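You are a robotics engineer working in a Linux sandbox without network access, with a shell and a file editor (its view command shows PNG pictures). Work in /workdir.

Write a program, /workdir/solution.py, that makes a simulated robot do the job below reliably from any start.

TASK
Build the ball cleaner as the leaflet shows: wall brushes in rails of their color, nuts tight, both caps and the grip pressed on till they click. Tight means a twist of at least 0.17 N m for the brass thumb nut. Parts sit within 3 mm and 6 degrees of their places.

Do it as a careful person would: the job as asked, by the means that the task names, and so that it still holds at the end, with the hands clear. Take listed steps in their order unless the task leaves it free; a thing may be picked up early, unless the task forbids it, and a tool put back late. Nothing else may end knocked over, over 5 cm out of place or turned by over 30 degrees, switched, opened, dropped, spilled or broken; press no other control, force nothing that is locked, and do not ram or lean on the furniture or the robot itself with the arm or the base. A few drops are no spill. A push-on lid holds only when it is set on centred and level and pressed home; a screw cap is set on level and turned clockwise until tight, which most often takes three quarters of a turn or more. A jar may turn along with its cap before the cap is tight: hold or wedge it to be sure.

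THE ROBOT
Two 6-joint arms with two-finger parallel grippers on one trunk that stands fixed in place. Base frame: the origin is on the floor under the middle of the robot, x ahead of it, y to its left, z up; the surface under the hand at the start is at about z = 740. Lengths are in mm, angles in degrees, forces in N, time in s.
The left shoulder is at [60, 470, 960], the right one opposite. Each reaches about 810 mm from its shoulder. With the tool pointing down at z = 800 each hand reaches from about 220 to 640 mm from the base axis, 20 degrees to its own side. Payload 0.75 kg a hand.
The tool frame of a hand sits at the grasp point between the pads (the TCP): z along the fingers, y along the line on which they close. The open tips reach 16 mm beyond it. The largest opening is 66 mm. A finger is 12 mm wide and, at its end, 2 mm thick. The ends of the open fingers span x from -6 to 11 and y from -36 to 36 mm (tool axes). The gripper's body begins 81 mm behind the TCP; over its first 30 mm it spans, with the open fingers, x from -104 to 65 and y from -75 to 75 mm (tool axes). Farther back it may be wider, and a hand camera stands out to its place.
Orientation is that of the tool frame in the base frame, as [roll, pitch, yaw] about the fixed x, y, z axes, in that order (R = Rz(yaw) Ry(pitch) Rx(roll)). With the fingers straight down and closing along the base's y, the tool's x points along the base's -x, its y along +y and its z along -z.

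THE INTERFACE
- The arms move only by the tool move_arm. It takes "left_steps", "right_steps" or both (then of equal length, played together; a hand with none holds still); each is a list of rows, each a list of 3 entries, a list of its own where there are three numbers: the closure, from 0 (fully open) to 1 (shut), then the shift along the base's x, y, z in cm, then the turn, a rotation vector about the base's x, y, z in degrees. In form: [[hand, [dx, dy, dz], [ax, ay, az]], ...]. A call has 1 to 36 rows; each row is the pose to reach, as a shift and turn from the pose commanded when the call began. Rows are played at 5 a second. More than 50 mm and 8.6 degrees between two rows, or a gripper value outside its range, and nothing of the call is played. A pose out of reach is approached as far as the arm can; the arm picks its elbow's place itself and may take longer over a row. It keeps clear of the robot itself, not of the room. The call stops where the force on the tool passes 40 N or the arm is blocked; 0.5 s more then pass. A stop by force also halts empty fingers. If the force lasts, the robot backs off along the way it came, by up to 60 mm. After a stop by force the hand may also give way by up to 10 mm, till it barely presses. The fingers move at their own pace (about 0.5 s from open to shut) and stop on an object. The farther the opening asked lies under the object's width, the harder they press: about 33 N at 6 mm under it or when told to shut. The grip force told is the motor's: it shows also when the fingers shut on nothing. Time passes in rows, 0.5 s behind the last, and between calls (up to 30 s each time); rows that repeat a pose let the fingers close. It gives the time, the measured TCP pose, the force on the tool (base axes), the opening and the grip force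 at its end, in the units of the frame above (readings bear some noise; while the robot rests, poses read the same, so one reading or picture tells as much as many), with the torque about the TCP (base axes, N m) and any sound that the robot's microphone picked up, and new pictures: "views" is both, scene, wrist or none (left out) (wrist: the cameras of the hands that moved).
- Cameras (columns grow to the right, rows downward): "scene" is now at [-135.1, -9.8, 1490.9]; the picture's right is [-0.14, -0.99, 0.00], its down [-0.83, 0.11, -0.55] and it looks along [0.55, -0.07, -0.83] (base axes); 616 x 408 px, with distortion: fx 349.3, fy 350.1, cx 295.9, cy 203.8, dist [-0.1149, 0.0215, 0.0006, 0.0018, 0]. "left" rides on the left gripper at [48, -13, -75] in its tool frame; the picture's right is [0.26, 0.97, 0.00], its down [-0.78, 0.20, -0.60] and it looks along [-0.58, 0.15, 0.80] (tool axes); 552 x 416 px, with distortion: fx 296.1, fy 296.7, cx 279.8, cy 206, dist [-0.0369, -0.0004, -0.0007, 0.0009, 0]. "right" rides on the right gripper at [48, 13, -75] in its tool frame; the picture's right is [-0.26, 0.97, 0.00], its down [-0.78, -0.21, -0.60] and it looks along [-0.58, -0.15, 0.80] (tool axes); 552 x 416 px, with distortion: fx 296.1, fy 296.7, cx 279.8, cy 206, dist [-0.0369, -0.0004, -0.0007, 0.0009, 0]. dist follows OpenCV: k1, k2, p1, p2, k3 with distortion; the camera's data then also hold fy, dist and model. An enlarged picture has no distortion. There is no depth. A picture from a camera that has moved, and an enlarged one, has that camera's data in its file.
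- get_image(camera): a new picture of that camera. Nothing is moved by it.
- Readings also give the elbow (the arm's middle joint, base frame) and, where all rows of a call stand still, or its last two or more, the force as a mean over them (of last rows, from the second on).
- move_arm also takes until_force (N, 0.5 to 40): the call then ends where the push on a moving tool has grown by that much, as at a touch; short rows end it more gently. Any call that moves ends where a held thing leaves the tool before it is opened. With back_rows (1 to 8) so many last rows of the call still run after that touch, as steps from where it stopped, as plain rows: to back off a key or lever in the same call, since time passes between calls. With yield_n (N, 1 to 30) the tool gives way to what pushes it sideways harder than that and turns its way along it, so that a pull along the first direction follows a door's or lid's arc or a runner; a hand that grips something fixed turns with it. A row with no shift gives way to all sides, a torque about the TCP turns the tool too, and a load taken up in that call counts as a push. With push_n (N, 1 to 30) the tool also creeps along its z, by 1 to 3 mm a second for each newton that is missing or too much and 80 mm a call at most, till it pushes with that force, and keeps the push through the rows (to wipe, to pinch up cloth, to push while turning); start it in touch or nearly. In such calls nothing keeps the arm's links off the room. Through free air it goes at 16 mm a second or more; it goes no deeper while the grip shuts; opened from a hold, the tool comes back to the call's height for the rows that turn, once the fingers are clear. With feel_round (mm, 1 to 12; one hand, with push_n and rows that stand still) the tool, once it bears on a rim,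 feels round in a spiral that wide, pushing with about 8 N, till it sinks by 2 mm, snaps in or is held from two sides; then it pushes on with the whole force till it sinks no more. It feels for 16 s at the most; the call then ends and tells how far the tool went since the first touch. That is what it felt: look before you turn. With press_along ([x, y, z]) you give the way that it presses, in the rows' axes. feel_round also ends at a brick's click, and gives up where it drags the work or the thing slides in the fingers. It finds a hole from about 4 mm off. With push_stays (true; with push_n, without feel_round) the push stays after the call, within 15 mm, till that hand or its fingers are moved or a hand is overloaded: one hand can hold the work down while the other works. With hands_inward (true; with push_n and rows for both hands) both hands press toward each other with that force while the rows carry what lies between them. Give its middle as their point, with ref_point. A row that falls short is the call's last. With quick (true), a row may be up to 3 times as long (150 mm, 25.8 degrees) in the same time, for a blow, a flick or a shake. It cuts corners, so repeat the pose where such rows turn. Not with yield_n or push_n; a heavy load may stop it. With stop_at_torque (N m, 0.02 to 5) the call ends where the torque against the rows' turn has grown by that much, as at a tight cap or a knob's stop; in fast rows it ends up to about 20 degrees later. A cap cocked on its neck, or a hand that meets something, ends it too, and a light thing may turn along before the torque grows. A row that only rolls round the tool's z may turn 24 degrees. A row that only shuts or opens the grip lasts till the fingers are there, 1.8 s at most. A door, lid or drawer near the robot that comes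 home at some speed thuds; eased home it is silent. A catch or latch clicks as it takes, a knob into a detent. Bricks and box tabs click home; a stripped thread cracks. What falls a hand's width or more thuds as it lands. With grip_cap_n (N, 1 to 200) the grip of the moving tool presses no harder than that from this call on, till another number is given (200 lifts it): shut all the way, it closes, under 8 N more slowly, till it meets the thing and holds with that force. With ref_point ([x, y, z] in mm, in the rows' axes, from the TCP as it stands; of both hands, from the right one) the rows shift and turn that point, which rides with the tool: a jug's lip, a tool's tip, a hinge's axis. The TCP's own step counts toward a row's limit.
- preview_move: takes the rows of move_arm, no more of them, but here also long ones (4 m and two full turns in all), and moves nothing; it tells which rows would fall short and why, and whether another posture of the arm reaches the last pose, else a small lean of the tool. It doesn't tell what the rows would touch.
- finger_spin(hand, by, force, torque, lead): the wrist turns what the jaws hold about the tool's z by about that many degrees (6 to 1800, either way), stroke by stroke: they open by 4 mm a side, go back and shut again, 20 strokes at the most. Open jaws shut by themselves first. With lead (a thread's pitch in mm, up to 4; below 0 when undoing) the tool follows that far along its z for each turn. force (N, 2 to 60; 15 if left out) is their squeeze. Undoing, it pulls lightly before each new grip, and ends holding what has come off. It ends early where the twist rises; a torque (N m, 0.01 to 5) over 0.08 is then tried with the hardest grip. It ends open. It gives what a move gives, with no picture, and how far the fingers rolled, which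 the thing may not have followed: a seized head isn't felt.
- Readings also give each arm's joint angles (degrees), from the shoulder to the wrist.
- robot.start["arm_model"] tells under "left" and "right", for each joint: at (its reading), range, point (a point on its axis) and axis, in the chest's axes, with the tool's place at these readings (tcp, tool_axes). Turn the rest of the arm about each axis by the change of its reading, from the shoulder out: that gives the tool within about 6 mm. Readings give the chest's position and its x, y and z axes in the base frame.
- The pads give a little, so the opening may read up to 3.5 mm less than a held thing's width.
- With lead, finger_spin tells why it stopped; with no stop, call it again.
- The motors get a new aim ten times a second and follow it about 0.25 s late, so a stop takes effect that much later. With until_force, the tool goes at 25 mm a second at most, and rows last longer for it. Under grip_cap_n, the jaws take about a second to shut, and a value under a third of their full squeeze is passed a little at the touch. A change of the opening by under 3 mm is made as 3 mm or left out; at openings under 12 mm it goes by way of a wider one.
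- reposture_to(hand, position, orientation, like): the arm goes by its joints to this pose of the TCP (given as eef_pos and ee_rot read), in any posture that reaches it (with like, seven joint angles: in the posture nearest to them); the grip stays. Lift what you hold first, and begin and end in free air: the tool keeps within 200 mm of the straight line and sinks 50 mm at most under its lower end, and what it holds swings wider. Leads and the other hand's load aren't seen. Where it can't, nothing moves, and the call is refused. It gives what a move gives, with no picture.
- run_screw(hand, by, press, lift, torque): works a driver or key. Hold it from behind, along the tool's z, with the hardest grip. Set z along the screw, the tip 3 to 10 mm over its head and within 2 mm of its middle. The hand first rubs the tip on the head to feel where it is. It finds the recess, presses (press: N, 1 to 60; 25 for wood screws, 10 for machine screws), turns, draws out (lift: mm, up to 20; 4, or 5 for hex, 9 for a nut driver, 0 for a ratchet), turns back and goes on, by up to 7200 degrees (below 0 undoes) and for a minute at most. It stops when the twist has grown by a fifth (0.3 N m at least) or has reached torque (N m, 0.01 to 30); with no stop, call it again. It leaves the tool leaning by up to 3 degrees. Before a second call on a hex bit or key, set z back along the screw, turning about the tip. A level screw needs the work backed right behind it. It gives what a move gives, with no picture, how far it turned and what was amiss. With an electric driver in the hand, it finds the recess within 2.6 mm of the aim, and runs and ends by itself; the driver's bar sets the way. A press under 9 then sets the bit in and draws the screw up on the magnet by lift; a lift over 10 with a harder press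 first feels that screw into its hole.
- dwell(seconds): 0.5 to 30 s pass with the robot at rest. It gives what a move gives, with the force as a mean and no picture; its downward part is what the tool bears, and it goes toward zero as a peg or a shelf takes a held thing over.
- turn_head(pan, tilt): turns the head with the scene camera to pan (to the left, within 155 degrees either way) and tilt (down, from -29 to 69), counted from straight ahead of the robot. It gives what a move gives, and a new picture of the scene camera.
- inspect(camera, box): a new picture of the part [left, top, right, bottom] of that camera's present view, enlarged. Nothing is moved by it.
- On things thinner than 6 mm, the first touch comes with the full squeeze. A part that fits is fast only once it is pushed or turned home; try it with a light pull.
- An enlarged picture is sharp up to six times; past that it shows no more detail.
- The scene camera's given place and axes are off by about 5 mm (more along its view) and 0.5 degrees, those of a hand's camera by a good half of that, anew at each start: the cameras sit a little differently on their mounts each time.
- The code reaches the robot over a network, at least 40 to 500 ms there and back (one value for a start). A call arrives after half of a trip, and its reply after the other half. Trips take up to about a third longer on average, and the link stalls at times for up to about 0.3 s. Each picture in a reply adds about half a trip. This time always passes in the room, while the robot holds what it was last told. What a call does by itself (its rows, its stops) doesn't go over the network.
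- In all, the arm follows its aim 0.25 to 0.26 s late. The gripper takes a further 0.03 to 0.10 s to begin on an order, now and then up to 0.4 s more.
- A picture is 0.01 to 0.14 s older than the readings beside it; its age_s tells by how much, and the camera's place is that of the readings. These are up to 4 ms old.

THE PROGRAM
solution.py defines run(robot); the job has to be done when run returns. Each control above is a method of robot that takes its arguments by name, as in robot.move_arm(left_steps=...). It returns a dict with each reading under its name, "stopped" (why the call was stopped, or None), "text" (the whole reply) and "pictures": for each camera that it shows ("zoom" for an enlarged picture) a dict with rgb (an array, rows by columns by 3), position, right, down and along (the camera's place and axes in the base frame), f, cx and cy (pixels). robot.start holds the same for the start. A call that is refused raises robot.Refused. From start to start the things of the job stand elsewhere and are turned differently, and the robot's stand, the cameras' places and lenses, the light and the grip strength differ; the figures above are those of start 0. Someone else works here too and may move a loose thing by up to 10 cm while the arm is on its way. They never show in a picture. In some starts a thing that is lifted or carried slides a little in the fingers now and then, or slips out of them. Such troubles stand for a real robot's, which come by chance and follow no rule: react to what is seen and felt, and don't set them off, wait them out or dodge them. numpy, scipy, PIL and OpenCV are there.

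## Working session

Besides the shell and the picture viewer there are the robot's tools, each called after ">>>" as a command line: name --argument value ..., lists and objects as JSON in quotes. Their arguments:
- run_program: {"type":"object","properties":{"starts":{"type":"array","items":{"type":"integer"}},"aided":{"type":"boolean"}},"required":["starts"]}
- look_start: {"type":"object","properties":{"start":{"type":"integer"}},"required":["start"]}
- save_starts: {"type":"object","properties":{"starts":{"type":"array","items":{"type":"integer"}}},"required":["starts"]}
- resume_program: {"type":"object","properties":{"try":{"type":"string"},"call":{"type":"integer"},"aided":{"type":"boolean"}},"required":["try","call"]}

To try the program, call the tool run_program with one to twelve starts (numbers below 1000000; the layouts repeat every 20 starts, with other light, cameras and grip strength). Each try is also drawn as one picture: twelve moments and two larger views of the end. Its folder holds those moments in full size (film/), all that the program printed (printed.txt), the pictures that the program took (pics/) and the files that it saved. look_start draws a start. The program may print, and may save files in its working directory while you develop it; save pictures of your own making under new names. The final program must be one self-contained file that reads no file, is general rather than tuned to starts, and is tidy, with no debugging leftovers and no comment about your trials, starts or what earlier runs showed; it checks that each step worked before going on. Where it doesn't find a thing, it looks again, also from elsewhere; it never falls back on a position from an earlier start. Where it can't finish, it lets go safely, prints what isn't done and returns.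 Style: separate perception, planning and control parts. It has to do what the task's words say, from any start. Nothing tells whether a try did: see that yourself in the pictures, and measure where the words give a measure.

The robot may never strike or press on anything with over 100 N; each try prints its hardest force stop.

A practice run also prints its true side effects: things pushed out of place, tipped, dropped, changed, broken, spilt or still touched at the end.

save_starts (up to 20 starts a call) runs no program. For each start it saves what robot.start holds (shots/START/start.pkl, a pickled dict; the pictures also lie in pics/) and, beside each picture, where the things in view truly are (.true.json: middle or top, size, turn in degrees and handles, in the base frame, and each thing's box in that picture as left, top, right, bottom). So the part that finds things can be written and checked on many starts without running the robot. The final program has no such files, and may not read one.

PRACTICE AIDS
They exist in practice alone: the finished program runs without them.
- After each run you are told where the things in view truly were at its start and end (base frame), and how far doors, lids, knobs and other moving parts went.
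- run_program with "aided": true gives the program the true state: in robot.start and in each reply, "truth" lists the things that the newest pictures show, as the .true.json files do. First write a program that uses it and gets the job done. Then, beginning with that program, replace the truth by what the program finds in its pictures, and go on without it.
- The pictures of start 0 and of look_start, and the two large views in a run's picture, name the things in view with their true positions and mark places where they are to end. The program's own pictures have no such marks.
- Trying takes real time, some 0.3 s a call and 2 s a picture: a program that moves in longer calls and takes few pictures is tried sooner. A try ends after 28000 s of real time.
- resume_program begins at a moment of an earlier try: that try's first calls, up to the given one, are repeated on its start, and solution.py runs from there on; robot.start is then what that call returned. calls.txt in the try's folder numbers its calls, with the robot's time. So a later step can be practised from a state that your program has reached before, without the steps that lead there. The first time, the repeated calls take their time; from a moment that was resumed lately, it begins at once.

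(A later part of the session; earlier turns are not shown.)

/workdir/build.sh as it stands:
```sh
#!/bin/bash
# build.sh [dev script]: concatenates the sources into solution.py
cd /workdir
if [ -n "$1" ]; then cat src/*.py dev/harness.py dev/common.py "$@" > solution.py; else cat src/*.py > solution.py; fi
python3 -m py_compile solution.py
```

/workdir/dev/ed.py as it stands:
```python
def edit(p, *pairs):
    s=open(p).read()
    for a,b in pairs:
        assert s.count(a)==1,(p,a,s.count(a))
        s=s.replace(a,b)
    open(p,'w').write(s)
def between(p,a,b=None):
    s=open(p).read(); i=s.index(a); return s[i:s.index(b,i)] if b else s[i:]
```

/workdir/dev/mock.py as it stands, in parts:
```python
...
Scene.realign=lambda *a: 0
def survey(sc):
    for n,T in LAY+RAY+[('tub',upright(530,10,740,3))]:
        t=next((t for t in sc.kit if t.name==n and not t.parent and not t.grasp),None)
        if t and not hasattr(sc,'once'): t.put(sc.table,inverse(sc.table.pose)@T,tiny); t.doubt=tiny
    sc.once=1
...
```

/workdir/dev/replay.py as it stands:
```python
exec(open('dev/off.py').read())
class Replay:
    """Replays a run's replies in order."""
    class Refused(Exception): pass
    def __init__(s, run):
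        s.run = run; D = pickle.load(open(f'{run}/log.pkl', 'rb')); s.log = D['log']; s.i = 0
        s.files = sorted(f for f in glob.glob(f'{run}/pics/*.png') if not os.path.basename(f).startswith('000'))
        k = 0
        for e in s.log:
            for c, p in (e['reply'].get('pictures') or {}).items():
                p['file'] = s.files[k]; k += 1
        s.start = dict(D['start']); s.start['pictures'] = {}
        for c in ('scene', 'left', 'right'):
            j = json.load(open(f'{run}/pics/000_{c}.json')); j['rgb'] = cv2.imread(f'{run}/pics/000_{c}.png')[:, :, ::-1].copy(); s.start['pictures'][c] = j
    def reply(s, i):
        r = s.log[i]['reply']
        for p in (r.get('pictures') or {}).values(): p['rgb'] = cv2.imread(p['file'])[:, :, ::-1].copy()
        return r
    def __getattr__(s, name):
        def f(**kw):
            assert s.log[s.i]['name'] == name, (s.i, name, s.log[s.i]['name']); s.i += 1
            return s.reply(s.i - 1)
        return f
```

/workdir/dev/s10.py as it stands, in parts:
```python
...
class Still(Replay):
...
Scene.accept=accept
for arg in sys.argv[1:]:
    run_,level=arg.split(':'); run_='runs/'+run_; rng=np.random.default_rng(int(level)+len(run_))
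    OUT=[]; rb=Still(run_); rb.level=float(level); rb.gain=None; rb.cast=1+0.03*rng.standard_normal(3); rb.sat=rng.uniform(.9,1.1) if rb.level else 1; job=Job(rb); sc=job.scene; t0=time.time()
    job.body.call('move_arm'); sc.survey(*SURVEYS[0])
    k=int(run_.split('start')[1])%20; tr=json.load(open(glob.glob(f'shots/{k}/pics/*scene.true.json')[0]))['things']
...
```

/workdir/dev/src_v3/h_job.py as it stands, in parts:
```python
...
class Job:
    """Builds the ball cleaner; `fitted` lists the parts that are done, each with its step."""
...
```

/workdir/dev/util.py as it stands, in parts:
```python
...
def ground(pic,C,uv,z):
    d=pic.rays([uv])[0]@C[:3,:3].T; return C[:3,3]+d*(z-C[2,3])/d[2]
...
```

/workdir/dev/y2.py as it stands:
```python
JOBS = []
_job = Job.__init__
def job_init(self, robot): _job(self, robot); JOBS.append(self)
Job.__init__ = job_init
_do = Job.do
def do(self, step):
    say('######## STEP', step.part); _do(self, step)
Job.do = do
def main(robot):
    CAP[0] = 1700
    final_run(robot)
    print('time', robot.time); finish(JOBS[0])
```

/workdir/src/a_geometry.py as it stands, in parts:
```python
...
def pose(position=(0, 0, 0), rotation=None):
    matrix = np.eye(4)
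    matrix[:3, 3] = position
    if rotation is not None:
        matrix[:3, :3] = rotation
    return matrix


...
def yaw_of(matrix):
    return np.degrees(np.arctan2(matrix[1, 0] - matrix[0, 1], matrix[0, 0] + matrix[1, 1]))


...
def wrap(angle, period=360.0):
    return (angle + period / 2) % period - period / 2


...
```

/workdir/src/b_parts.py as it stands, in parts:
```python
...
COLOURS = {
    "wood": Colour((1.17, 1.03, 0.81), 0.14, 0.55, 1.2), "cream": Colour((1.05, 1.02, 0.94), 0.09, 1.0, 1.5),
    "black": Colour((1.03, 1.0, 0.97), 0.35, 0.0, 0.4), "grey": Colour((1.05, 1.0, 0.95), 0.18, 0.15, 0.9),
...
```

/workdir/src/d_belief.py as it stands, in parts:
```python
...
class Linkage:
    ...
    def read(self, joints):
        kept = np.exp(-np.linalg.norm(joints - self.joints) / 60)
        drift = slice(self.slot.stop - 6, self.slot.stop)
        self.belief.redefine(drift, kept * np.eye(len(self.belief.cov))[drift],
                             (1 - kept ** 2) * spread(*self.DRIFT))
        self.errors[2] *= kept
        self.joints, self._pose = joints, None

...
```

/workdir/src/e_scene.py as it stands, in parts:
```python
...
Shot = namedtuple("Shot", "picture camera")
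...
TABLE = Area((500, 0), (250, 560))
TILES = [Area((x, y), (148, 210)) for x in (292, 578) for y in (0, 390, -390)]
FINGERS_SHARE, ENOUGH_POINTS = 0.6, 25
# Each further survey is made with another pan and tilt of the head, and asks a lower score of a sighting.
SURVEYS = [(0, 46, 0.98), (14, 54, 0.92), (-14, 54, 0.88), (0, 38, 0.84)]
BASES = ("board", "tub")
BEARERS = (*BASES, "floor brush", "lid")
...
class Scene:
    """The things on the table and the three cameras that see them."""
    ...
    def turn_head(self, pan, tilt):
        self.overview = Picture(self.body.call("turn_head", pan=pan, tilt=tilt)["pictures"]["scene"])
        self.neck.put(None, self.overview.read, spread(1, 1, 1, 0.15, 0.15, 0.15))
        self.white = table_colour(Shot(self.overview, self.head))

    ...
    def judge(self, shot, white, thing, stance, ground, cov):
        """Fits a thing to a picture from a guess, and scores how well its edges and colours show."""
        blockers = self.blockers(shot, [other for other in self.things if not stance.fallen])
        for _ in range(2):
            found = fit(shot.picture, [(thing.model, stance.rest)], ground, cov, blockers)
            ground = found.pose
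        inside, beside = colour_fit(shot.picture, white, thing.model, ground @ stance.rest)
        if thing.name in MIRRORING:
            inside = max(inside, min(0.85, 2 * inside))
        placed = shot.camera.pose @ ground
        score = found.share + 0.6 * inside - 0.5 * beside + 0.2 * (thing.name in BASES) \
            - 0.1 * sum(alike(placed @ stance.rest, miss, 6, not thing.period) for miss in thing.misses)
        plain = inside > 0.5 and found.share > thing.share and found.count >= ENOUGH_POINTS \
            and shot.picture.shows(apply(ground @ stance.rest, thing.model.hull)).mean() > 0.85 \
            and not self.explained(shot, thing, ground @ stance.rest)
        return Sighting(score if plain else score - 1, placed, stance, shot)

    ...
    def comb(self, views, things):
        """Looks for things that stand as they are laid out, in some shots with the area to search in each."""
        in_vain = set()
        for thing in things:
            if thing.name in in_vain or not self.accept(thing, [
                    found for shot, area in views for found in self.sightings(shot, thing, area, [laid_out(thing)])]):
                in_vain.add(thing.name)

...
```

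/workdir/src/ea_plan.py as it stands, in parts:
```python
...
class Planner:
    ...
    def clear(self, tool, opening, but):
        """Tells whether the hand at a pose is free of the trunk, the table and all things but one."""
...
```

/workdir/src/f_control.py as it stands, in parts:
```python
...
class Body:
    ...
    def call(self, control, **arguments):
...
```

```bash
cd /workdir && sed -i 's/^def survey(sc):/def survey(sc,*a):\n    sc.turn_head(0,46); sc.good_score=0.98/' dev/mock.py && (python3 dev/mock.py dev/y2.py 0 2>&1 | tail -4 > /tmp/a.txt & python3 dev/s10.py 021_start4:275 021_start3:290 023_start100:0 > /tmp/b.txt 2>&1; wait); cat /tmp/a.txt /tmp/b.txt; ./build.sh dev/y2.py
```

```text
The ball cleaner is built.
time 825.6999999999996
robot time 826 cpu 13
021_start4:275 [265. 265. 265.] 5s missing ['board', 'board', 'lid', 'seal ring', 'floor brush', 'rotor', 'red wall brush', 'blue wall brush', 'red wall brush', 'blue wall brush', 'port cap', 'crank', 'grip', 'bushing', 'nut', 'nut', 'nut', 'shaft cap'] worst ['tub 8mm 0d', 'tub 8mm 0d'] low blue wall 0.00, board 0.00, bushing 0.00, crank 0.00
021_start3:290 [265. 265. 265.] 18s missing ['board', 'lid', 'port cap', 'crank', 'grip', 'nut', 'nut', 'nut', 'shaft cap'] worst ['seal ring 15mm 1d', 'blue wall brush 14mm 3d'] low lid -0.70, board -0.21, crank -0.05, grip 0.00
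023_start100:0 [238. 242. 235.] 22s missing [] worst ['seal ring 9mm 0d', 'red wall brush 7mm 2d'] low red wall  1.08, floor bru 1.08, board 1.18, board 1.20
```

```bash
cd /workdir && sed -i 's/0.14, 0.55, 1.2)/0.14, 0.55, 1.04)/' src/b_parts.py && cat > dev/s12.py <<'E'
S10=open("dev/s10.py").read(); exec(S10[:S10.index("for arg in")])
_cf=colour_fit; LAST=[0,0]
def colour_fit(*a):
    r=_cf(*a); LAST[:]=r; return r
_j=Scene.judge; SEEN=[]
def judge(self,*a):
    s=_j(self,*a); SEEN.append((s.score,*LAST,s.ground[1,3])); return s
Scene.judge=judge
for arg in sys.argv[1:]:
    run_,level=arg.split(':'); run_='runs/'+run_; rng=np.random.default_rng(int(level)+len(run_))
    OUT=[]; SEEN.clear(); rb=Still(run_); rb.level=float(level); rb.gain=None; rb.cast=1+0.03*rng.standard_normal(3); rb.sat=rng.uniform(.9,1.1) if rb.level else 1; job=Job(rb); sc=job.scene
    job.body.call('move_arm'); sc.turn_head(0,46); sc.good_score=0.98; sc.comb([(Shot(sc.overview,sc.head),TABLE)],sc.kit[:2])
    print(arg,sc.white.round(),[np.round(max([s for s in SEEN if s[3]*side>200],default=[0]),2)[:3] for side in (1,-1)],[(t.pose[:2,3].round(),round(wrap(yaw_of(t.pose),180))) for t in sc.things],flush=True)
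E
(python3 dev/s12.py 021_start4:275 021_start3:290 023_start100:0 023_start110:0 021_start1:275 021_start0:260 021_start6:150 021_start8:0 023_start101:0 021_start11:262 > /tmp/a.txt 2>&1 & python3 dev/s12.py 021_start4:262 021_start3:270 023_start102:256 021_start5:250 021_start7:290 021_start9:255 021_start2:0 023_start106:0 021_start10:258 023_start111:0 > /tmp/b.txt 2>&1; wait); cat /tmp/a.txt /tmp/b.txt
```

```text
021_start4:275 [265. 265. 265.] [array([0.94, 0.61, 0.33]), array([0.9 , 0.65, 0.36])] []
021_start3:290 [265. 265. 265.] [array([1.  , 0.54, 0.05]), array([-0.17,  0.42,  0.1 ])] [(array([576., 313.]), 1)]
023_start100:0 [238. 242. 235.] [array([1.2 , 0.66, 0.03]), array([1.16, 0.66, 0.11])] [(array([578., 307.]), 0), (array([ 578., -276.]), 0)]
023_start110:0 [265. 265. 265.] [array([1.24, 0.65, 0.04]), array([1.09, 0.64, 0.04])] [(array([566., 294.]), -1), (array([ 576., -275.]), 1)]
021_start1:275 [265. 265. 265.] [array([1.05, 0.65, 0.07]), array([0.91, 0.64, 0.23])] [(array([581., 303.]), -2)]
021_start0:260 [238. 265. 265.] [array([1.21, 0.64, 0.03]), array([1.13, 0.62, 0.03])] [(array([567., 308.]), 0), (array([ 568., -273.]), 0)]
021_start6:150 [156. 154. 149.] [array([1.33, 0.64, 0.06]), array([1.3 , 0.67, 0.09])] [(array([568., 297.]), 0), (array([ 567., -287.]), 0)]
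021_start8:0 [237. 230. 225.] [array([1.14, 0.65, 0.02]), array([1.08, 0.65, 0.05])] [(array([573., 315.]), 0), (array([ 574., -267.]), 1)]
023_start101:0 [180. 173. 166.] [array([1.34, 0.64, 0.09]), array([1.27, 0.64, 0.17])] [(array([570., 310.]), 1), (array([ 575., -275.]), 0)]
021_start11:262 [265. 265. 245.] [array([0.99, 0.63, 0.21]), array([1.07, 0.66, 0.15])] [(array([551., 297.]), 1), (array([ 572., -288.]), 1)]
021_start4:262 [265. 249. 247.] [array([1.09, 0.63, 0.11]), array([1.04, 0.65, 0.1 ])] [(array([563., 292.]), -1), (array([ 573., -274.]), 1)]
021_start3:270 [265. 265. 265.] [array([1.09, 0.61, 0.06]), array([1.05, 0.63, 0.08])] [(array([571., 314.]), 0), (array([ 572., -263.]), 1)]
023_start102:256 [265. 265. 251.] [array([1.2 , 0.62, 0.09]), array([1.15, 0.66, 0.21])] [(array([553., 310.]), 2), (array([ 576., -274.]), 1)]
021_start5:250 [265. 265. 246.] [array([1.15, 0.63, 0.04]), array([1.14, 0.66, 0.05])] [(array([569., 302.]), 0), (array([ 569., -275.]), 1)]
021_start7:290 [265. 265. 265.] [array([1.12, 0.6 , 0.11]), array([1.04, 0.59, 0.14])] [(array([572., 292.]), 1), (array([ 580., -282.]), 1)]
021_start9:255 [265. 265. 265.] [array([1.12, 0.64, 0.16]), array([1.07, 0.66, 0.16])] [(array([573., 306.]), 0), (array([ 570., -272.]), 0)]
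021_start2:0 [163. 187. 191.] [array([1.33, 0.66, 0.06]), array([1.32, 0.67, 0.05])] [(array([556., 312.]), 2), (array([ 572., -282.]), 0)]
023_start106:0 [167. 179. 174.] [array([1.3 , 0.63, 0.07]), array([1.31, 0.68, 0.05])] [(array([ 575., -282.]), 0), (array([576., 301.]), 0)]
021_start10:258 [265. 265. 265.] [array([1.2 , 0.63, 0.02]), array([1.11, 0.65, 0.13])] [(array([560., 293.]), -1), (array([ 573., -274.]), 1)]
023_start111:0 [241. 233. 223.] [array([1.15, 0.63, 0.07]), array([1.11, 0.66, 0.11])] [(array([563., 313.]), 1), (array([ 574., -279.]), 0)]
```

```bash
cd /workdir && python3 - <<'E'
exec(open('dev/ed.py').read())
edit('src/e_scene.py',('''            inside = max(inside, min(0.85, 2 * inside))
''','''            inside = max(inside, min(0.85, 2 * inside))
        elif thing.name == "board":
            inside += COVERED_SHARE
'''),('''FINGERS_SHARE, ENOUGH_POINTS = 0.6, 25
''','''FINGERS_SHARE, ENOUGH_POINTS = 0.6, 25
# About this much of a board is hidden by the parts on it.
COVERED_SHARE = 0.15
'''))
E
(python3 dev/s10.py 021_start4:275 021_start8:0 > /tmp/a.txt 2>&1 & python3 dev/s10.py 021_start3:290 021_start11:262 > /tmp/b.txt 2>&1; wait); cat /tmp/a.txt /tmp/b.txt; ./build.sh dev/y2.py
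```

```text
021_start4:275 [265. 265. 265.] 24s missing [] worst ['seal ring 14mm 1d', 'red wall brush 11mm 3d'] low red wall  1.00, board 1.03, board 1.04, crank 1.12
021_start8:0 [237. 230. 225.] 22s missing [] worst ['seal ring 17mm 1d', 'red wall brush 15mm 3d'] low floor bru 1.12, red wall  1.13, board 1.15, blue wall 1.18
021_start3:290 [265. 265. 265.] 16s missing ['board', 'lid', 'port cap', 'crank', 'grip', 'nut', 'nut', 'nut', 'shaft cap'] worst ['seal ring 15mm 1d', 'blue wall brush 14mm 3d'] low lid -0.72, crank -0.18, board -0.12, board -0.05
021_start11:262 [265. 265. 245.] 25s missing [] worst ['crank 7mm 0d', 'red wall brush 4mm 3d'] low red wall  1.03, board 1.08, blue wall 1.09, crank 1.12
```

>>> run_program --starts '[355,324,336,397,396,376,347,345,319,387,326,353]' --aided true

```text
start 355: the program ran to its end; ended at 1074 s after 681 calls; force stops 0; side effects: none; picture: runs/029_start355/film.png
truly, at the start (base frame, mm): ball cleaner tub middle [488.0, 14.0, 791.0], turned -90.0 degrees; round floor brush middle [597.0, 375.0, 761.0], turned -89.0 degrees; red wall brush middle [455.0, 196.0, 779.0], turned -89.0 degrees; red wall brush middle [595.0, 198.0, 779.0], turned -89.0 degrees; blue wall brush middle [525.0, 197.0, 779.0], turned -89.0 degrees; blue wall brush middle [665.0, 198.0, 779.0], turned -89.0 degrees; paddle rotor middle [466.0, 302.0, 793.0], turned -29.0 degrees; seal ring middle [608.0, 375.0, 763.0], turned -89.0 degrees; teal bushing middle [464.0, 416.0, 758.0], turned -89.0 degrees; ball cleaner lid middle [615.0, -342.0, 769.0], turned -90.0 degrees; crank arm middle [465.0, -275.0, 767.0], turned -90.0 degrees; brass thumb nut middle [675.0, -155.0, 757.0], turned -90.0 degrees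; brass thumb nut middle [610.0, -155.0, 757.0], turned -90.0 degrees; brass thumb nut middle [545.0, -155.0, 757.0], turned -90.0 degrees; green port cap middle [472.0, -168.0, 755.0], turned -90.0 degrees; black shaft cap middle [530.0, -218.0, 757.0], turned -90.0 degrees
truly, at the end (base frame, mm): ball cleaner tub middle [280.0, -40.0, 791.0], turned -88.0 degrees; paddle rotor middle [267.0, -42.0, 824.0], turned -89.0 degrees; seal ring middle [288.0, -39.0, 820.0], turned -88.0 degrees; teal bushing middle [277.0, -42.0, 833.0], turned -76.0 degrees; ball cleaner lid middle [287.0, -40.0, 831.0], turned -88.0 degrees; crank arm middle [277.0, -74.0, 864.0], turned -89.0 degrees; brass thumb nut middle [366.0, -37.0, 837.0], turned -30.0 degrees; brass thumb nut middle [251.0, -124.0, 837.0], turned -83.0 degrees; brass thumb nut middle [245.0, 41.0, 837.0], turned -97.0 degrees; green port cap middle [231.0, -42.0, 839.0], turned -67.0 degrees; black shaft cap middle [276.0, -44.0, 869.0], turned -47.0 degrees; red crank grip middle [277.0, -107.0, 876.0], turned -46.0 degrees; cleaner brush board middle [563.0, 312.0, 752.0], turned -90.0 degrees; cleaner lid board middle [567.0, -281.0, 752.0], turned -90.0 degrees
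Trouble: the nut slipped out of the fingers.
The ball cleaner is built.
time 1073.2

start 324: the program ran to its end; ended at 1264 s after 697 calls; force stops 0; side effects: none; picture: runs/029_start324/film.png
truly, at the start (base frame, mm): ball cleaner tub middle [488.0, -1.0, 791.0], turned -93.0 degrees; round floor brush middle [598.0, 347.0, 761.0], turned -91.0 degrees; red wall brush middle [451.0, 172.0, 779.0], turned -91.0 degrees; red wall brush middle [591.0, 170.0, 779.0], turned -91.0 degrees; blue wall brush middle [521.0, 171.0, 779.0], turned -91.0 degrees; blue wall brush middle [661.0, 170.0, 779.0], turned -91.0 degrees; paddle rotor middle [465.0, 278.0, 793.0], turned -31.0 degrees; seal ring middle [608.0, 347.0, 763.0], turned -91.0 degrees; teal bushing middle [465.0, 392.0, 758.0], turned -91.0 degrees; ball cleaner lid middle [615.0, -342.0, 769.0], turned -90.0 degrees; crank arm middle [465.0, -274.0, 767.0], turned -90.0 degrees; brass thumb nut middle [675.0, -155.0, 757.0], turned -90.0 degrees; brass thumb nut middle [610.0, -155.0, 757.0], turned -90.0 degrees; brass thumb nut middle [545.0, -155.0, 757.0], turned -90.0 degrees; green port cap middle [472.0, -168.0, 755.0], turned -90.0 degrees; black shaft cap middle [530.0, -218.0, 757.0], turned -90.0 degrees
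truly, at the end (base frame, mm): ball cleaner tub middle [285.0, -36.0, 791.0], turned -88.0 degrees; paddle rotor middle [273.0, -38.0, 824.0], turned -87.0 degrees; seal ring middle [279.0, -26.0, 820.0], turned 21.0 degrees; teal bushing middle [284.0, -37.0, 833.0], turned 76.0 degrees; ball cleaner lid middle [294.0, -36.0, 831.0], turned -88.0 degrees; crank arm middle [285.0, -69.0, 864.0], turned -87.0 degrees; brass thumb nut middle [371.0, -33.0, 837.0], turned -56.0 degrees; brass thumb nut middle [255.0, -120.0, 837.0], turned -60.0 degrees; brass thumb nut middle [250.0, 46.0, 837.0], turned -41.0 degrees; green port cap middle [238.0, -38.0, 839.0], turned -68.0 degrees; black shaft cap middle [284.0, -39.0, 868.0], turned -48.0 degrees; red crank grip middle [287.0, -102.0, 877.0], turned -27.0 degrees; cleaner lid board middle [567.0, -283.0, 752.0], turned -90.0 degrees; cleaner brush board middle [561.0, 286.0, 752.0], turned -91.0 degrees
Trouble: the seal ring slipped out of the fingers.
Trouble: the fingers missed the seal ring.
Trouble: the fingers missed the seal ring.
Trouble: the fingers missed the seal ring.
Trouble: the fingers missed the seal ring.
The ball cleaner is built.
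time 1261.8

start 336: the program ran to its end; ended at 536 s after 347 calls; force stops 0; side effects: none; picture: runs/029_start336/film.png
truly, at the start (base frame, mm): ball cleaner tub middle [501.0, 27.0, 791.0], turned -89.0 degrees; round floor brush middle [600.0, 362.0, 761.0], turned -89.0 degrees; red wall brush middle [456.0, 184.0, 779.0], turned -89.0 degrees; red wall brush middle [596.0, 185.0, 779.0], turned -89.0 degrees; blue wall brush middle [526.0, 184.0, 779.0], turned -89.0 degrees; blue wall brush middle [666.0, 186.0, 779.0], turned -89.0 degrees; paddle rotor middle [468.0, 290.0, 793.0], turned -29.0 degrees; seal ring middle [610.0, 362.0, 763.0], turned -89.0 degrees; teal bushing middle [466.0, 404.0, 758.0], turned -89.0 degrees; ball cleaner lid middle [615.0, -342.0, 769.0], turned -90.0 degrees; crank arm middle [465.0, -275.0, 767.0], turned -90.0 degrees; brass thumb nut middle [675.0, -155.0, 757.0], turned -90.0 degrees; brass thumb nut middle [610.0, -155.0, 757.0], turned -90.0 degrees; brass thumb nut middle [545.0, -155.0, 757.0], turned -90.0 degrees; green port cap middle [472.0, -168.0, 755.0], turned -90.0 degrees; black shaft cap middle [530.0, -218.0, 757.0], turned -90.0 degrees
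truly, at the end (base frame, mm): ball cleaner tub middle [298.0, -40.0, 791.0], turned -82.0 degrees; round floor brush middle [296.0, -41.0, 768.0], turned -141.0 degrees; red wall brush middle [341.0, -75.0, 786.0], turned -127.0 degrees; red wall brush middle [250.0, -5.0, 786.0], turned 53.0 degrees; blue wall brush middle [331.0, 6.0, 786.0], turned -37.0 degrees; blue wall brush middle [261.0, -86.0, 786.0], turned 143.0 degrees; paddle rotor middle [285.0, -41.0, 824.0], turned -82.0 degrees; seal ring middle [312.0, -47.0, 845.0], turned -85.0 degrees; teal bushing middle [465.0, 404.0, 758.0], turned -90.0 degrees; ball cleaner lid middle [615.0, -342.0, 769.0], turned -90.0 degrees; crank arm middle [465.0, -275.0, 767.0], turned -90.0 degrees; brass thumb nut middle [675.0, -155.0, 757.0], turned -90.0 degrees; brass thumb nut middle [610.0, -155.0, 757.0], turned -90.0 degrees; brass thumb nut middle [545.0, -155.0, 757.0], turned -90.0 degrees; green port cap middle [472.0, -168.0, 755.0], turned -90.0 degrees; black shaft cap middle [530.0, -218.0, 757.0], turned -90.0 degrees
Trouble: the seal ring slipped out of the fingers.
Stopped: the seal ring is nowhere to be seen.
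Not done: the seal ring.
Not done: the lid.
Not done: the nut.
Not done: the nut.
Not done: the nut.
Not done: the port cap.
Not done: the bushing.
Not done: the crank.
Not done: the grip.
Not done: the shaft cap.
time 536.0

start 397: the program ran to its end; ended at 1140 s after 692 calls; force stops 0; side effects: none; picture: runs/029_start397/film.png
truly, at the start (base frame, mm): ball cleaner tub middle [509.0, 8.0, 791.0], turned -84.0 degrees; round floor brush middle [601.0, 361.0, 761.0], turned -90.0 degrees; red wall brush middle [457.0, 183.0, 779.0], turned -90.0 degrees; red wall brush middle [597.0, 184.0, 779.0], turned -90.0 degrees; blue wall brush middle [527.0, 184.0, 779.0], turned -90.0 degrees; blue wall brush middle [667.0, 184.0, 779.0], turned -90.0 degrees; paddle rotor middle [469.0, 290.0, 793.0], turned -30.0 degrees; seal ring middle [612.0, 361.0, 763.0], turned -90.0 degrees; teal bushing middle [468.0, 403.0, 758.0], turned -90.0 degrees; ball cleaner lid middle [615.0, -342.0, 769.0], turned -90.0 degrees; crank arm middle [465.0, -274.0, 767.0], turned -90.0 degrees; brass thumb nut middle [675.0, -155.0, 757.0], turned -90.0 degrees; brass thumb nut middle [610.0, -155.0, 757.0], turned -90.0 degrees; brass thumb nut middle [545.0, -155.0, 757.0], turned -90.0 degrees; green port cap middle [472.0, -168.0, 755.0], turned -90.0 degrees; black shaft cap middle [530.0, -218.0, 757.0], turned -90.0 degrees
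truly, at the end (base frame, mm): ball cleaner tub middle [297.0, -43.0, 791.0], turned -86.0 degrees; paddle rotor middle [285.0, -45.0, 824.0], turned -83.0 degrees; seal ring middle [305.0, -43.0, 820.0], turned -86.0 degrees; teal bushing middle [295.0, -43.0, 833.0], turned -118.0 degrees; ball cleaner lid middle [305.0, -42.0, 831.0], turned -86.0 degrees; crank arm middle [298.0, -74.0, 865.0], turned -83.0 degrees; brass thumb nut middle [382.0, -37.0, 837.0], turned -155.0 degrees; brass thumb nut middle [270.0, -128.0, 837.0], turned -139.0 degrees; brass thumb nut middle [259.0, 37.0, 837.0], turned -95.0 degrees; green port cap middle [249.0, -46.0, 839.0], turned -65.0 degrees; black shaft cap middle [295.0, -45.0, 868.0], turned -44.0 degrees; red crank grip middle [302.0, -107.0, 877.0], turned -22.0 degrees; cleaner lid board middle [567.0, -282.0, 752.0], turned -90.0 degrees; cleaner brush board middle [564.0, 300.0, 752.0], turned -90.0 degrees
Trouble: the grip does not go in.
The ball cleaner is built.
time 1138.6

start 396: the program ran to its end; ended at 934 s after 612 calls; force stops 0; side effects: none; picture: runs/029_start396/film.png
truly, at the start (base frame, mm): ball cleaner tub middle [501.0, 27.0, 791.0], turned -89.0 degrees; round floor brush middle [600.0, 362.0, 761.0], turned -89.0 degrees; red wall brush middle [456.0, 184.0, 779.0], turned -89.0 degrees; red wall brush middle [596.0, 185.0, 779.0], turned -89.0 degrees; blue wall brush middle [526.0, 184.0, 779.0], turned -89.0 degrees; blue wall brush middle [666.0, 186.0, 779.0], turned -89.0 degrees; paddle rotor middle [468.0, 290.0, 793.0], turned -29.0 degrees; seal ring middle [610.0, 362.0, 763.0], turned -89.0 degrees; teal bushing middle [466.0, 404.0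, 758.0], turned -89.0 degrees; ball cleaner lid middle [615.0, -342.0, 769.0], turned -90.0 degrees; crank arm middle [465.0, -275.0, 767.0], turned -90.0 degrees; brass thumb nut middle [675.0, -155.0, 757.0], turned -90.0 degrees; brass thumb nut middle [610.0, -155.0, 757.0], turned -90.0 degrees; brass thumb nut middle [545.0, -155.0, 757.0], turned -90.0 degrees; green port cap middle [472.0, -168.0, 755.0], turned -90.0 degrees; black shaft cap middle [530.0, -218.0, 757.0], turned -90.0 degrees
truly, at the end (base frame, mm): ball cleaner tub middle [293.0, -35.0, 791.0], turned -83.0 degrees; paddle rotor middle [281.0, -37.0, 824.0], turned -82.0 degrees; seal ring middle [301.0, -34.0, 820.0], turned -83.0 degrees; teal bushing middle [292.0, -35.0, 833.0], turned 108.0 degrees; ball cleaner lid middle [302.0, -34.0, 831.0], turned -83.0 degrees; crank arm middle [296.0, -67.0, 864.0], turned -82.0 degrees; brass thumb nut middle [378.0, -24.0, 837.0], turned -152.0 degrees; brass thumb nut middle [271.0, -121.0, 837.0], turned -135.0 degrees; brass thumb nut middle [251.0, 43.0, 837.0], turned -94.0 degrees; green port cap middle [246.0, -40.0, 839.0], turned -63.0 degrees; black shaft cap middle [292.0, -37.0, 868.0], turned -43.0 degrees; red crank grip middle [301.0, -99.0, 877.0], turned -21.0 degrees; cleaner lid board middle [566.0, -283.0, 752.0], turned -89.0 degrees; cleaner brush board middle [562.0, 301.0, 752.0], turned -90.0 degrees
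The ball cleaner is built.
time 933.5

start 376: the program ran to its end; ended at 1119 s after 765 calls; force stops 0; side effects: none; picture: runs/029_start376/film.png
truly, at the start (base frame, mm): ball cleaner tub middle [501.0, 27.0, 791.0], turned -89.0 degrees; round floor brush middle [600.0, 362.0, 761.0], turned -89.0 degrees; red wall brush middle [456.0, 184.0, 779.0], turned -89.0 degrees; red wall brush middle [596.0, 185.0, 779.0], turned -89.0 degrees; blue wall brush middle [526.0, 184.0, 779.0], turned -89.0 degrees; blue wall brush middle [666.0, 186.0, 779.0], turned -89.0 degrees; paddle rotor middle [468.0, 290.0, 793.0], turned -29.0 degrees; seal ring middle [610.0, 362.0, 763.0], turned -89.0 degrees; teal bushing middle [466.0, 404.0, 758.0], turned -89.0 degrees; ball cleaner lid middle [615.0, -342.0, 769.0], turned -90.0 degrees; crank arm middle [465.0, -275.0, 767.0], turned -90.0 degrees; brass thumb nut middle [675.0, -155.0, 757.0], turned -90.0 degrees; brass thumb nut middle [610.0, -155.0, 757.0], turned -90.0 degrees; brass thumb nut middle [545.0, -155.0, 757.0], turned -90.0 degrees; green port cap middle [472.0, -168.0, 755.0], turned -90.0 degrees; black shaft cap middle [530.0, -218.0, 757.0], turned -90.0 degrees
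truly, at the end (base frame, mm): ball cleaner tub middle [292.0, -37.0, 791.0], turned -81.0 degrees; paddle rotor middle [280.0, -39.0, 824.0], turned -81.0 degrees; seal ring middle [300.0, -36.0, 820.0], turned -81.0 degrees; teal bushing middle [290.0, -37.0, 833.0], turned 83.0 degrees; ball cleaner lid middle [301.0, -35.0, 831.0], turned -81.0 degrees; crank arm middle [295.0, -68.0, 865.0], turned -81.0 degrees; brass thumb nut middle [377.0, -24.0, 837.0], turned -150.0 degrees; brass thumb nut middle [273.0, -124.0, 837.0], turned -133.0 degrees; brass thumb nut middle [248.0, 40.0, 837.0], turned -129.0 degrees; green port cap middle [245.0, -43.0, 839.0], turned -60.0 degrees; black shaft cap middle [290.0, -39.0, 868.0], turned -42.0 degrees; red crank grip middle [300.0, -101.0, 877.0], turned -62.0 degrees; cleaner brush board middle [564.0, 300.0, 752.0], turned -90.0 degrees; cleaner lid board middle [570.0, -281.0, 752.0], turned -90.0 degrees
Trouble: the bushing does not go in.
Trouble: the bushing does not go in.
The ball cleaner is built.
time 1118.4

start 347: the program ran to its end; ended at 1060 s after 646 calls; force stops 0; side effects: none; picture: runs/029_start347/film.png
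truly, at the start (base frame, mm): ball cleaner tub middle [519.0, 3.0, 791.0], turned -82.0 degrees; round floor brush middle [605.0, 362.0, 761.0], turned -90.0 degrees; red wall brush middle [460.0, 185.0, 779.0], turned -90.0 degrees; red wall brush middle [600.0, 185.0, 779.0], turned -90.0 degrees; blue wall brush middle [530.0, 185.0, 779.0], turned -90.0 degrees; blue wall brush middle [670.0, 185.0, 779.0], turned -90.0 degrees; paddle rotor middle [473.0, 291.0, 793.0], turned -30.0 degrees; seal ring middle [615.0, 362.0, 763.0], turned -90.0 degrees; teal bushing middle [472.0, 405.0, 758.0], turned -90.0 degrees; ball cleaner lid middle [615.0, -342.0, 769.0], turned -90.0 degrees; crank arm middle [465.0, -275.0, 767.0], turned -90.0 degrees; brass thumb nut middle [675.0, -155.0, 757.0], turned -90.0 degrees; brass thumb nut middle [610.0, -155.0, 757.0], turned -90.0 degrees; brass thumb nut middle [545.0, -155.0, 757.0], turned -90.0 degrees; green port cap middle [472.0, -168.0, 755.0], turned -90.0 degrees; black shaft cap middle [530.0, -218.0, 757.0], turned -90.0 degrees
truly, at the end (base frame, mm): ball cleaner tub middle [287.0, -32.0, 791.0], turned -82.0 degrees; paddle rotor middle [274.0, -34.0, 824.0], turned -81.0 degrees; seal ring middle [295.0, -31.0, 820.0], turned -82.0 degrees; teal bushing middle [284.0, -33.0, 833.0], turned -96.0 degrees; ball cleaner lid middle [294.0, -30.0, 831.0], turned -82.0 degrees; crank arm middle [289.0, -64.0, 865.0], turned -81.0 degrees; brass thumb nut middle [372.0, -20.0, 837.0], turned -30.0 degrees; brass thumb nut middle [267.0, -119.0, 837.0], turned -150.0 degrees; brass thumb nut middle [243.0, 45.0, 837.0], turned -94.0 degrees; green port cap middle [239.0, -38.0, 839.0], turned -63.0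 degrees; black shaft cap middle [284.0, -34.0, 868.0], turned -43.0 degrees; red crank grip middle [294.0, -96.0, 878.0], turned -61.0 degrees; cleaner brush board middle [568.0, 301.0, 752.0], turned -90.0 degrees; cleaner lid board middle [567.0, -281.0, 752.0], turned -90.0 degrees
The ball cleaner is built.
time 1059.1

start 345: the program ran to its end; ended at 1214 s after 743 calls; force stops 0; side effects: none; picture: runs/029_start345/film.png
truly, at the start (base frame, mm): ball cleaner tub middle [509.0, -1.0, 791.0], turned -93.0 degrees; round floor brush middle [605.0, 362.0, 761.0], turned -90.0 degrees; red wall brush middle [460.0, 185.0, 779.0], turned -90.0 degrees; red wall brush middle [600.0, 185.0, 779.0], turned -90.0 degrees; blue wall brush middle [530.0, 185.0, 779.0], turned -90.0 degrees; blue wall brush middle [670.0, 185.0, 779.0], turned -90.0 degrees; paddle rotor middle [473.0, 291.0, 793.0], turned -30.0 degrees; seal ring middle [615.0, 362.0, 763.0], turned -90.0 degrees; teal bushing middle [472.0, 405.0, 758.0], turned -90.0 degrees; ball cleaner lid middle [615.0, -342.0, 769.0], turned -90.0 degrees; crank arm middle [465.0, -275.0, 767.0], turned -90.0 degrees; brass thumb nut middle [675.0, -155.0, 757.0], turned -90.0 degrees; brass thumb nut middle [610.0, -155.0, 757.0], turned -90.0 degrees; brass thumb nut middle [545.0, -155.0, 757.0], turned -90.0 degrees; green port cap middle [472.0, -168.0, 755.0], turned -90.0 degrees; black shaft cap middle [530.0, -218.0, 757.0], turned -90.0 degrees
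truly, at the end (base frame, mm): ball cleaner tub middle [303.0, -41.0, 791.0], turned -81.0 degrees; paddle rotor middle [292.0, -45.0, 824.0], turned -81.0 degrees; seal ring middle [312.0, -41.0, 820.0], turned -81.0 degrees; teal bushing middle [302.0, -43.0, 833.0], turned -111.0 degrees; ball cleaner lid middle [312.0, -41.0, 831.0], turned -82.0 degrees; crank arm middle [307.0, -74.0, 864.0], turned -82.0 degrees; brass thumb nut middle [388.0, -28.0, 837.0], turned -11.0 degrees; brass thumb nut middle [284.0, -128.0, 837.0], turned -54.0 degrees; brass thumb nut middle [259.0, 36.0, 837.0], turned -93.0 degrees; green port cap middle [256.0, -49.0, 839.0], turned -63.0 degrees; black shaft cap middle [303.0, -45.0, 868.0], turned -58.0 degrees; red crank grip middle [312.0, -108.0, 876.0], turned -61.0 degrees; cleaner brush board middle [568.0, 301.0, 752.0], turned -90.0 degrees; cleaner lid board middle [567.0, -281.0, 752.0], turned -90.0 degrees
Trouble: no hand can bring the blue wall brush to its place.
Trouble: the nut does not go in.
The ball cleaner is built.
time 1212.0

start 319: the program ran to its end; ended at 1123 s after 666 calls; force stops 0; side effects: none; picture: runs/029_start319/film.png
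truly, at the start (base frame, mm): ball cleaner tub middle [535.0, 7.0, 791.0], turned -81.0 degrees; round floor brush middle [605.0, 362.0, 761.0], turned -90.0 degrees; red wall brush middle [460.0, 185.0, 779.0], turned -90.0 degrees; red wall brush middle [600.0, 185.0, 779.0], turned -90.0 degrees; blue wall brush middle [530.0, 185.0, 779.0], turned -90.0 degrees; blue wall brush middle [670.0, 185.0, 779.0], turned -90.0 degrees; paddle rotor middle [473.0, 291.0, 793.0], turned -30.0 degrees; seal ring middle [615.0, 362.0, 763.0], turned -90.0 degrees; teal bushing middle [472.0, 405.0, 758.0], turned -90.0 degrees; ball cleaner lid middle [615.0, -342.0, 769.0], turned -90.0 degrees; crank arm middle [465.0, -275.0, 767.0], turned -90.0 degrees; brass thumb nut middle [675.0, -155.0, 757.0], turned -90.0 degrees; brass thumb nut middle [610.0, -155.0, 757.0], turned -90.0 degrees; brass thumb nut middle [545.0, -155.0, 757.0], turned -90.0 degrees; green port cap middle [472.0, -168.0, 755.0], turned -90.0 degrees; black shaft cap middle [530.0, -218.0, 757.0], turned -90.0 degrees
truly, at the end (base frame, mm): ball cleaner tub middle [303.0, -39.0, 791.0], turned -83.0 degrees; paddle rotor middle [291.0, -41.0, 824.0], turned -84.0 degrees; seal ring middle [312.0, -38.0, 820.0], turned -83.0 degrees; teal bushing middle [301.0, -39.0, 833.0], turned -120.0 degrees; ball cleaner lid middle [312.0, -37.0, 831.0], turned -83.0 degrees; crank arm middle [305.0, -70.0, 865.0], turned -84.0 degrees; brass thumb nut middle [389.0, -28.0, 837.0], turned -153.0 degrees; brass thumb nut middle [282.0, -125.0, 837.0], turned -135.0 degrees; brass thumb nut middle [261.0, 39.0, 837.0], turned -95.0 degrees; green port cap middle [256.0, -44.0, 839.0], turned -63.0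 degrees; black shaft cap middle [301.0, -40.0, 868.0], turned -47.0 degrees; red crank grip middle [308.0, -103.0, 878.0], turned -22.0 degrees; cleaner brush board middle [568.0, 300.0, 752.0], turned -90.0 degrees; cleaner lid board middle [568.0, -281.0, 752.0], turned -90.0 degrees
The ball cleaner is built.
time 1121.7

start 387: the program ran to its end; ended at 1030 s after 662 calls; force stops 0; side effects: none; picture: runs/029_start387/film.png
truly, at the start (base frame, mm): ball cleaner tub middle [519.0, 3.0, 791.0], turned -82.0 degrees; round floor brush middle [605.0, 362.0, 761.0], turned -90.0 degrees; red wall brush middle [460.0, 185.0, 779.0], turned -90.0 degrees; red wall brush middle [600.0, 185.0, 779.0], turned -90.0 degrees; blue wall brush middle [530.0, 185.0, 779.0], turned -90.0 degrees; blue wall brush middle [670.0, 185.0, 779.0], turned -90.0 degrees; paddle rotor middle [473.0, 291.0, 793.0], turned -30.0 degrees; seal ring middle [615.0, 362.0, 763.0], turned -90.0 degrees; teal bushing middle [472.0, 405.0, 758.0], turned -90.0 degrees; ball cleaner lid middle [615.0, -342.0, 769.0], turned -90.0 degrees; crank arm middle [465.0, -275.0, 767.0], turned -90.0 degrees; brass thumb nut middle [675.0, -155.0, 757.0], turned -90.0 degrees; brass thumb nut middle [610.0, -155.0, 757.0], turned -90.0 degrees; brass thumb nut middle [545.0, -155.0, 757.0], turned -90.0 degrees; green port cap middle [472.0, -168.0, 755.0], turned -90.0 degrees; black shaft cap middle [530.0, -218.0, 757.0], turned -90.0 degrees
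truly, at the end (base frame, mm): ball cleaner tub middle [291.0, -48.0, 791.0], turned -85.0 degrees; paddle rotor middle [278.0, -50.0, 824.0], turned -85.0 degrees; seal ring middle [298.0, -49.0, 820.0], turned -84.0 degrees; teal bushing middle [289.0, -49.0, 833.0], turned -119.0 degrees; ball cleaner lid middle [299.0, -47.0, 831.0], turned -85.0 degrees; crank arm middle [291.0, -80.0, 865.0], turned -85.0 degrees; brass thumb nut middle [376.0, -40.0, 837.0], turned -12.0 degrees; brass thumb nut middle [266.0, -134.0, 837.0], turned -168.0 degrees; brass thumb nut middle [251.0, 31.0, 837.0], turned -95.0 degrees; green port cap middle [243.0, -52.0, 839.0], turned -71.0 degrees; black shaft cap middle [289.0, -50.0, 868.0], turned -43.0 degrees; red crank grip middle [294.0, -113.0, 878.0], turned -63.0 degrees; cleaner brush board middle [567.0, 300.0, 752.0], turned -90.0 degrees; cleaner lid board middle [567.0, -281.0, 752.0], turned -90.0 degrees
Trouble: the crank slipped out of the fingers.
Trouble: the crank slipped out of the fingers.
The ball cleaner is built.
time 1028.7

start 326: the program ran to its end; ended at 963 s after 597 calls; force stops 0; side effects: none; picture: runs/029_start326/film.png
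truly, at the start (base frame, mm): ball cleaner tub middle [519.0, 9.0, 791.0], turned -90.0 degrees; round floor brush middle [605.0, 362.0, 761.0], turned -90.0 degrees; red wall brush middle [460.0, 185.0, 779.0], turned -90.0 degrees; red wall brush middle [600.0, 185.0, 779.0], turned -90.0 degrees; blue wall brush middle [530.0, 185.0, 779.0], turned -90.0 degrees; blue wall brush middle [670.0, 185.0, 779.0], turned -90.0 degrees; paddle rotor middle [473.0, 291.0, 793.0], turned -30.0 degrees; seal ring middle [615.0, 362.0, 763.0], turned -90.0 degrees; teal bushing middle [472.0, 405.0, 758.0], turned -90.0 degrees; ball cleaner lid middle [615.0, -342.0, 769.0], turned -90.0 degrees; crank arm middle [465.0, -275.0, 767.0], turned -90.0 degrees; brass thumb nut middle [675.0, -155.0, 757.0], turned -90.0 degrees; brass thumb nut middle [610.0, -155.0, 757.0], turned -90.0 degrees; brass thumb nut middle [545.0, -155.0, 757.0], turned -90.0 degrees; green port cap middle [472.0, -168.0, 755.0], turned -90.0 degrees; black shaft cap middle [530.0, -218.0, 757.0], turned -90.0 degrees
truly, at the end (base frame, mm): ball cleaner tub middle [294.0, -29.0, 791.0], turned -82.0 degrees; paddle rotor middle [282.0, -32.0, 824.0], turned -82.0 degrees; seal ring middle [303.0, -28.0, 820.0], turned -83.0 degrees; teal bushing middle [292.0, -30.0, 833.0], turned -95.0 degrees; ball cleaner lid middle [302.0, -28.0, 831.0], turned -82.0 degrees; crank arm middle [296.0, -61.0, 864.0], turned -83.0 degrees; brass thumb nut middle [379.0, -17.0, 837.0], turned -151.0 degrees; brass thumb nut middle [273.0, -115.0, 837.0], turned -136.0 degrees; brass thumb nut middle [251.0, 49.0, 837.0], turned -95.0 degrees; green port cap middle [247.0, -35.0, 839.0], turned -67.0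 degrees; black shaft cap middle [292.0, -32.0, 868.0], turned -42.0 degrees; red crank grip middle [300.0, -95.0, 876.0], turned -59.0 degrees; cleaner brush board middle [569.0, 300.0, 752.0], turned -90.0 degrees; cleaner lid board middle [569.0, -280.0, 752.0], turned -90.0 degrees
The ball cleaner is built.
time 962.2

start 353: the program ran to its end; ended at 1037 s after 687 calls; force stops 0; side effects: none; picture: runs/029_start353/film.png
truly, at the start (base frame, mm): ball cleaner tub middle [507.0, 3.0, 791.0], turned -86.0 degrees; round floor brush middle [591.0, 359.0, 761.0], turned -88.0 degrees; red wall brush middle [451.0, 178.0, 779.0], turned -88.0 degrees; red wall brush middle [591.0, 182.0, 779.0], turned -88.0 degrees; blue wall brush middle [521.0, 180.0, 779.0], turned -88.0 degrees; blue wall brush middle [661.0, 184.0, 779.0], turned -88.0 degrees; paddle rotor middle [461.0, 285.0, 793.0], turned -28.0 degrees; seal ring middle [601.0, 359.0, 763.0], turned -88.0 degrees; teal bushing middle [456.0, 398.0, 758.0], turned -88.0 degrees; ball cleaner lid middle [615.0, -342.0, 769.0], turned -90.0 degrees; crank arm middle [465.0, -275.0, 767.0], turned -90.0 degrees; brass thumb nut middle [675.0, -155.0, 757.0], turned -90.0 degrees; brass thumb nut middle [610.0, -155.0, 757.0], turned -90.0 degrees; brass thumb nut middle [545.0, -155.0, 757.0], turned -90.0 degrees; green port cap middle [472.0, -168.0, 755.0], turned -90.0 degrees; black shaft cap middle [530.0, -218.0, 757.0], turned -90.0 degrees
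truly, at the end (base frame, mm): ball cleaner tub middle [298.0, -41.0, 791.0], turned -86.0 degrees; paddle rotor middle [286.0, -43.0, 824.0], turned -86.0 degrees; seal ring middle [306.0, -41.0, 820.0], turned -86.0 degrees; teal bushing middle [297.0, -42.0, 833.0], turned -118.0 degrees; ball cleaner lid middle [307.0, -41.0, 831.0], turned -86.0 degrees; crank arm middle [299.0, -74.0, 864.0], turned -86.0 degrees; brass thumb nut middle [384.0, -35.0, 837.0], turned -54.0 degrees; brass thumb nut middle [272.0, -126.0, 837.0], turned -138.0 degrees; brass thumb nut middle [260.0, 39.0, 837.0], turned -36.0 degrees; green port cap middle [250.0, -44.0, 839.0], turned -69.0 degrees; black shaft cap middle [297.0, -44.0, 868.0], turned -49.0 degrees; red crank grip middle [302.0, -107.0, 877.0], turned -48.0 degrees; cleaner brush board middle [556.0, 296.0, 752.0], turned -89.0 degrees; cleaner lid board middle [568.0, -281.0, 752.0], turned -90.0 degrees
Trouble: the rotor slipped out of the fingers.
The ball cleaner is built.
time 1036.0
```

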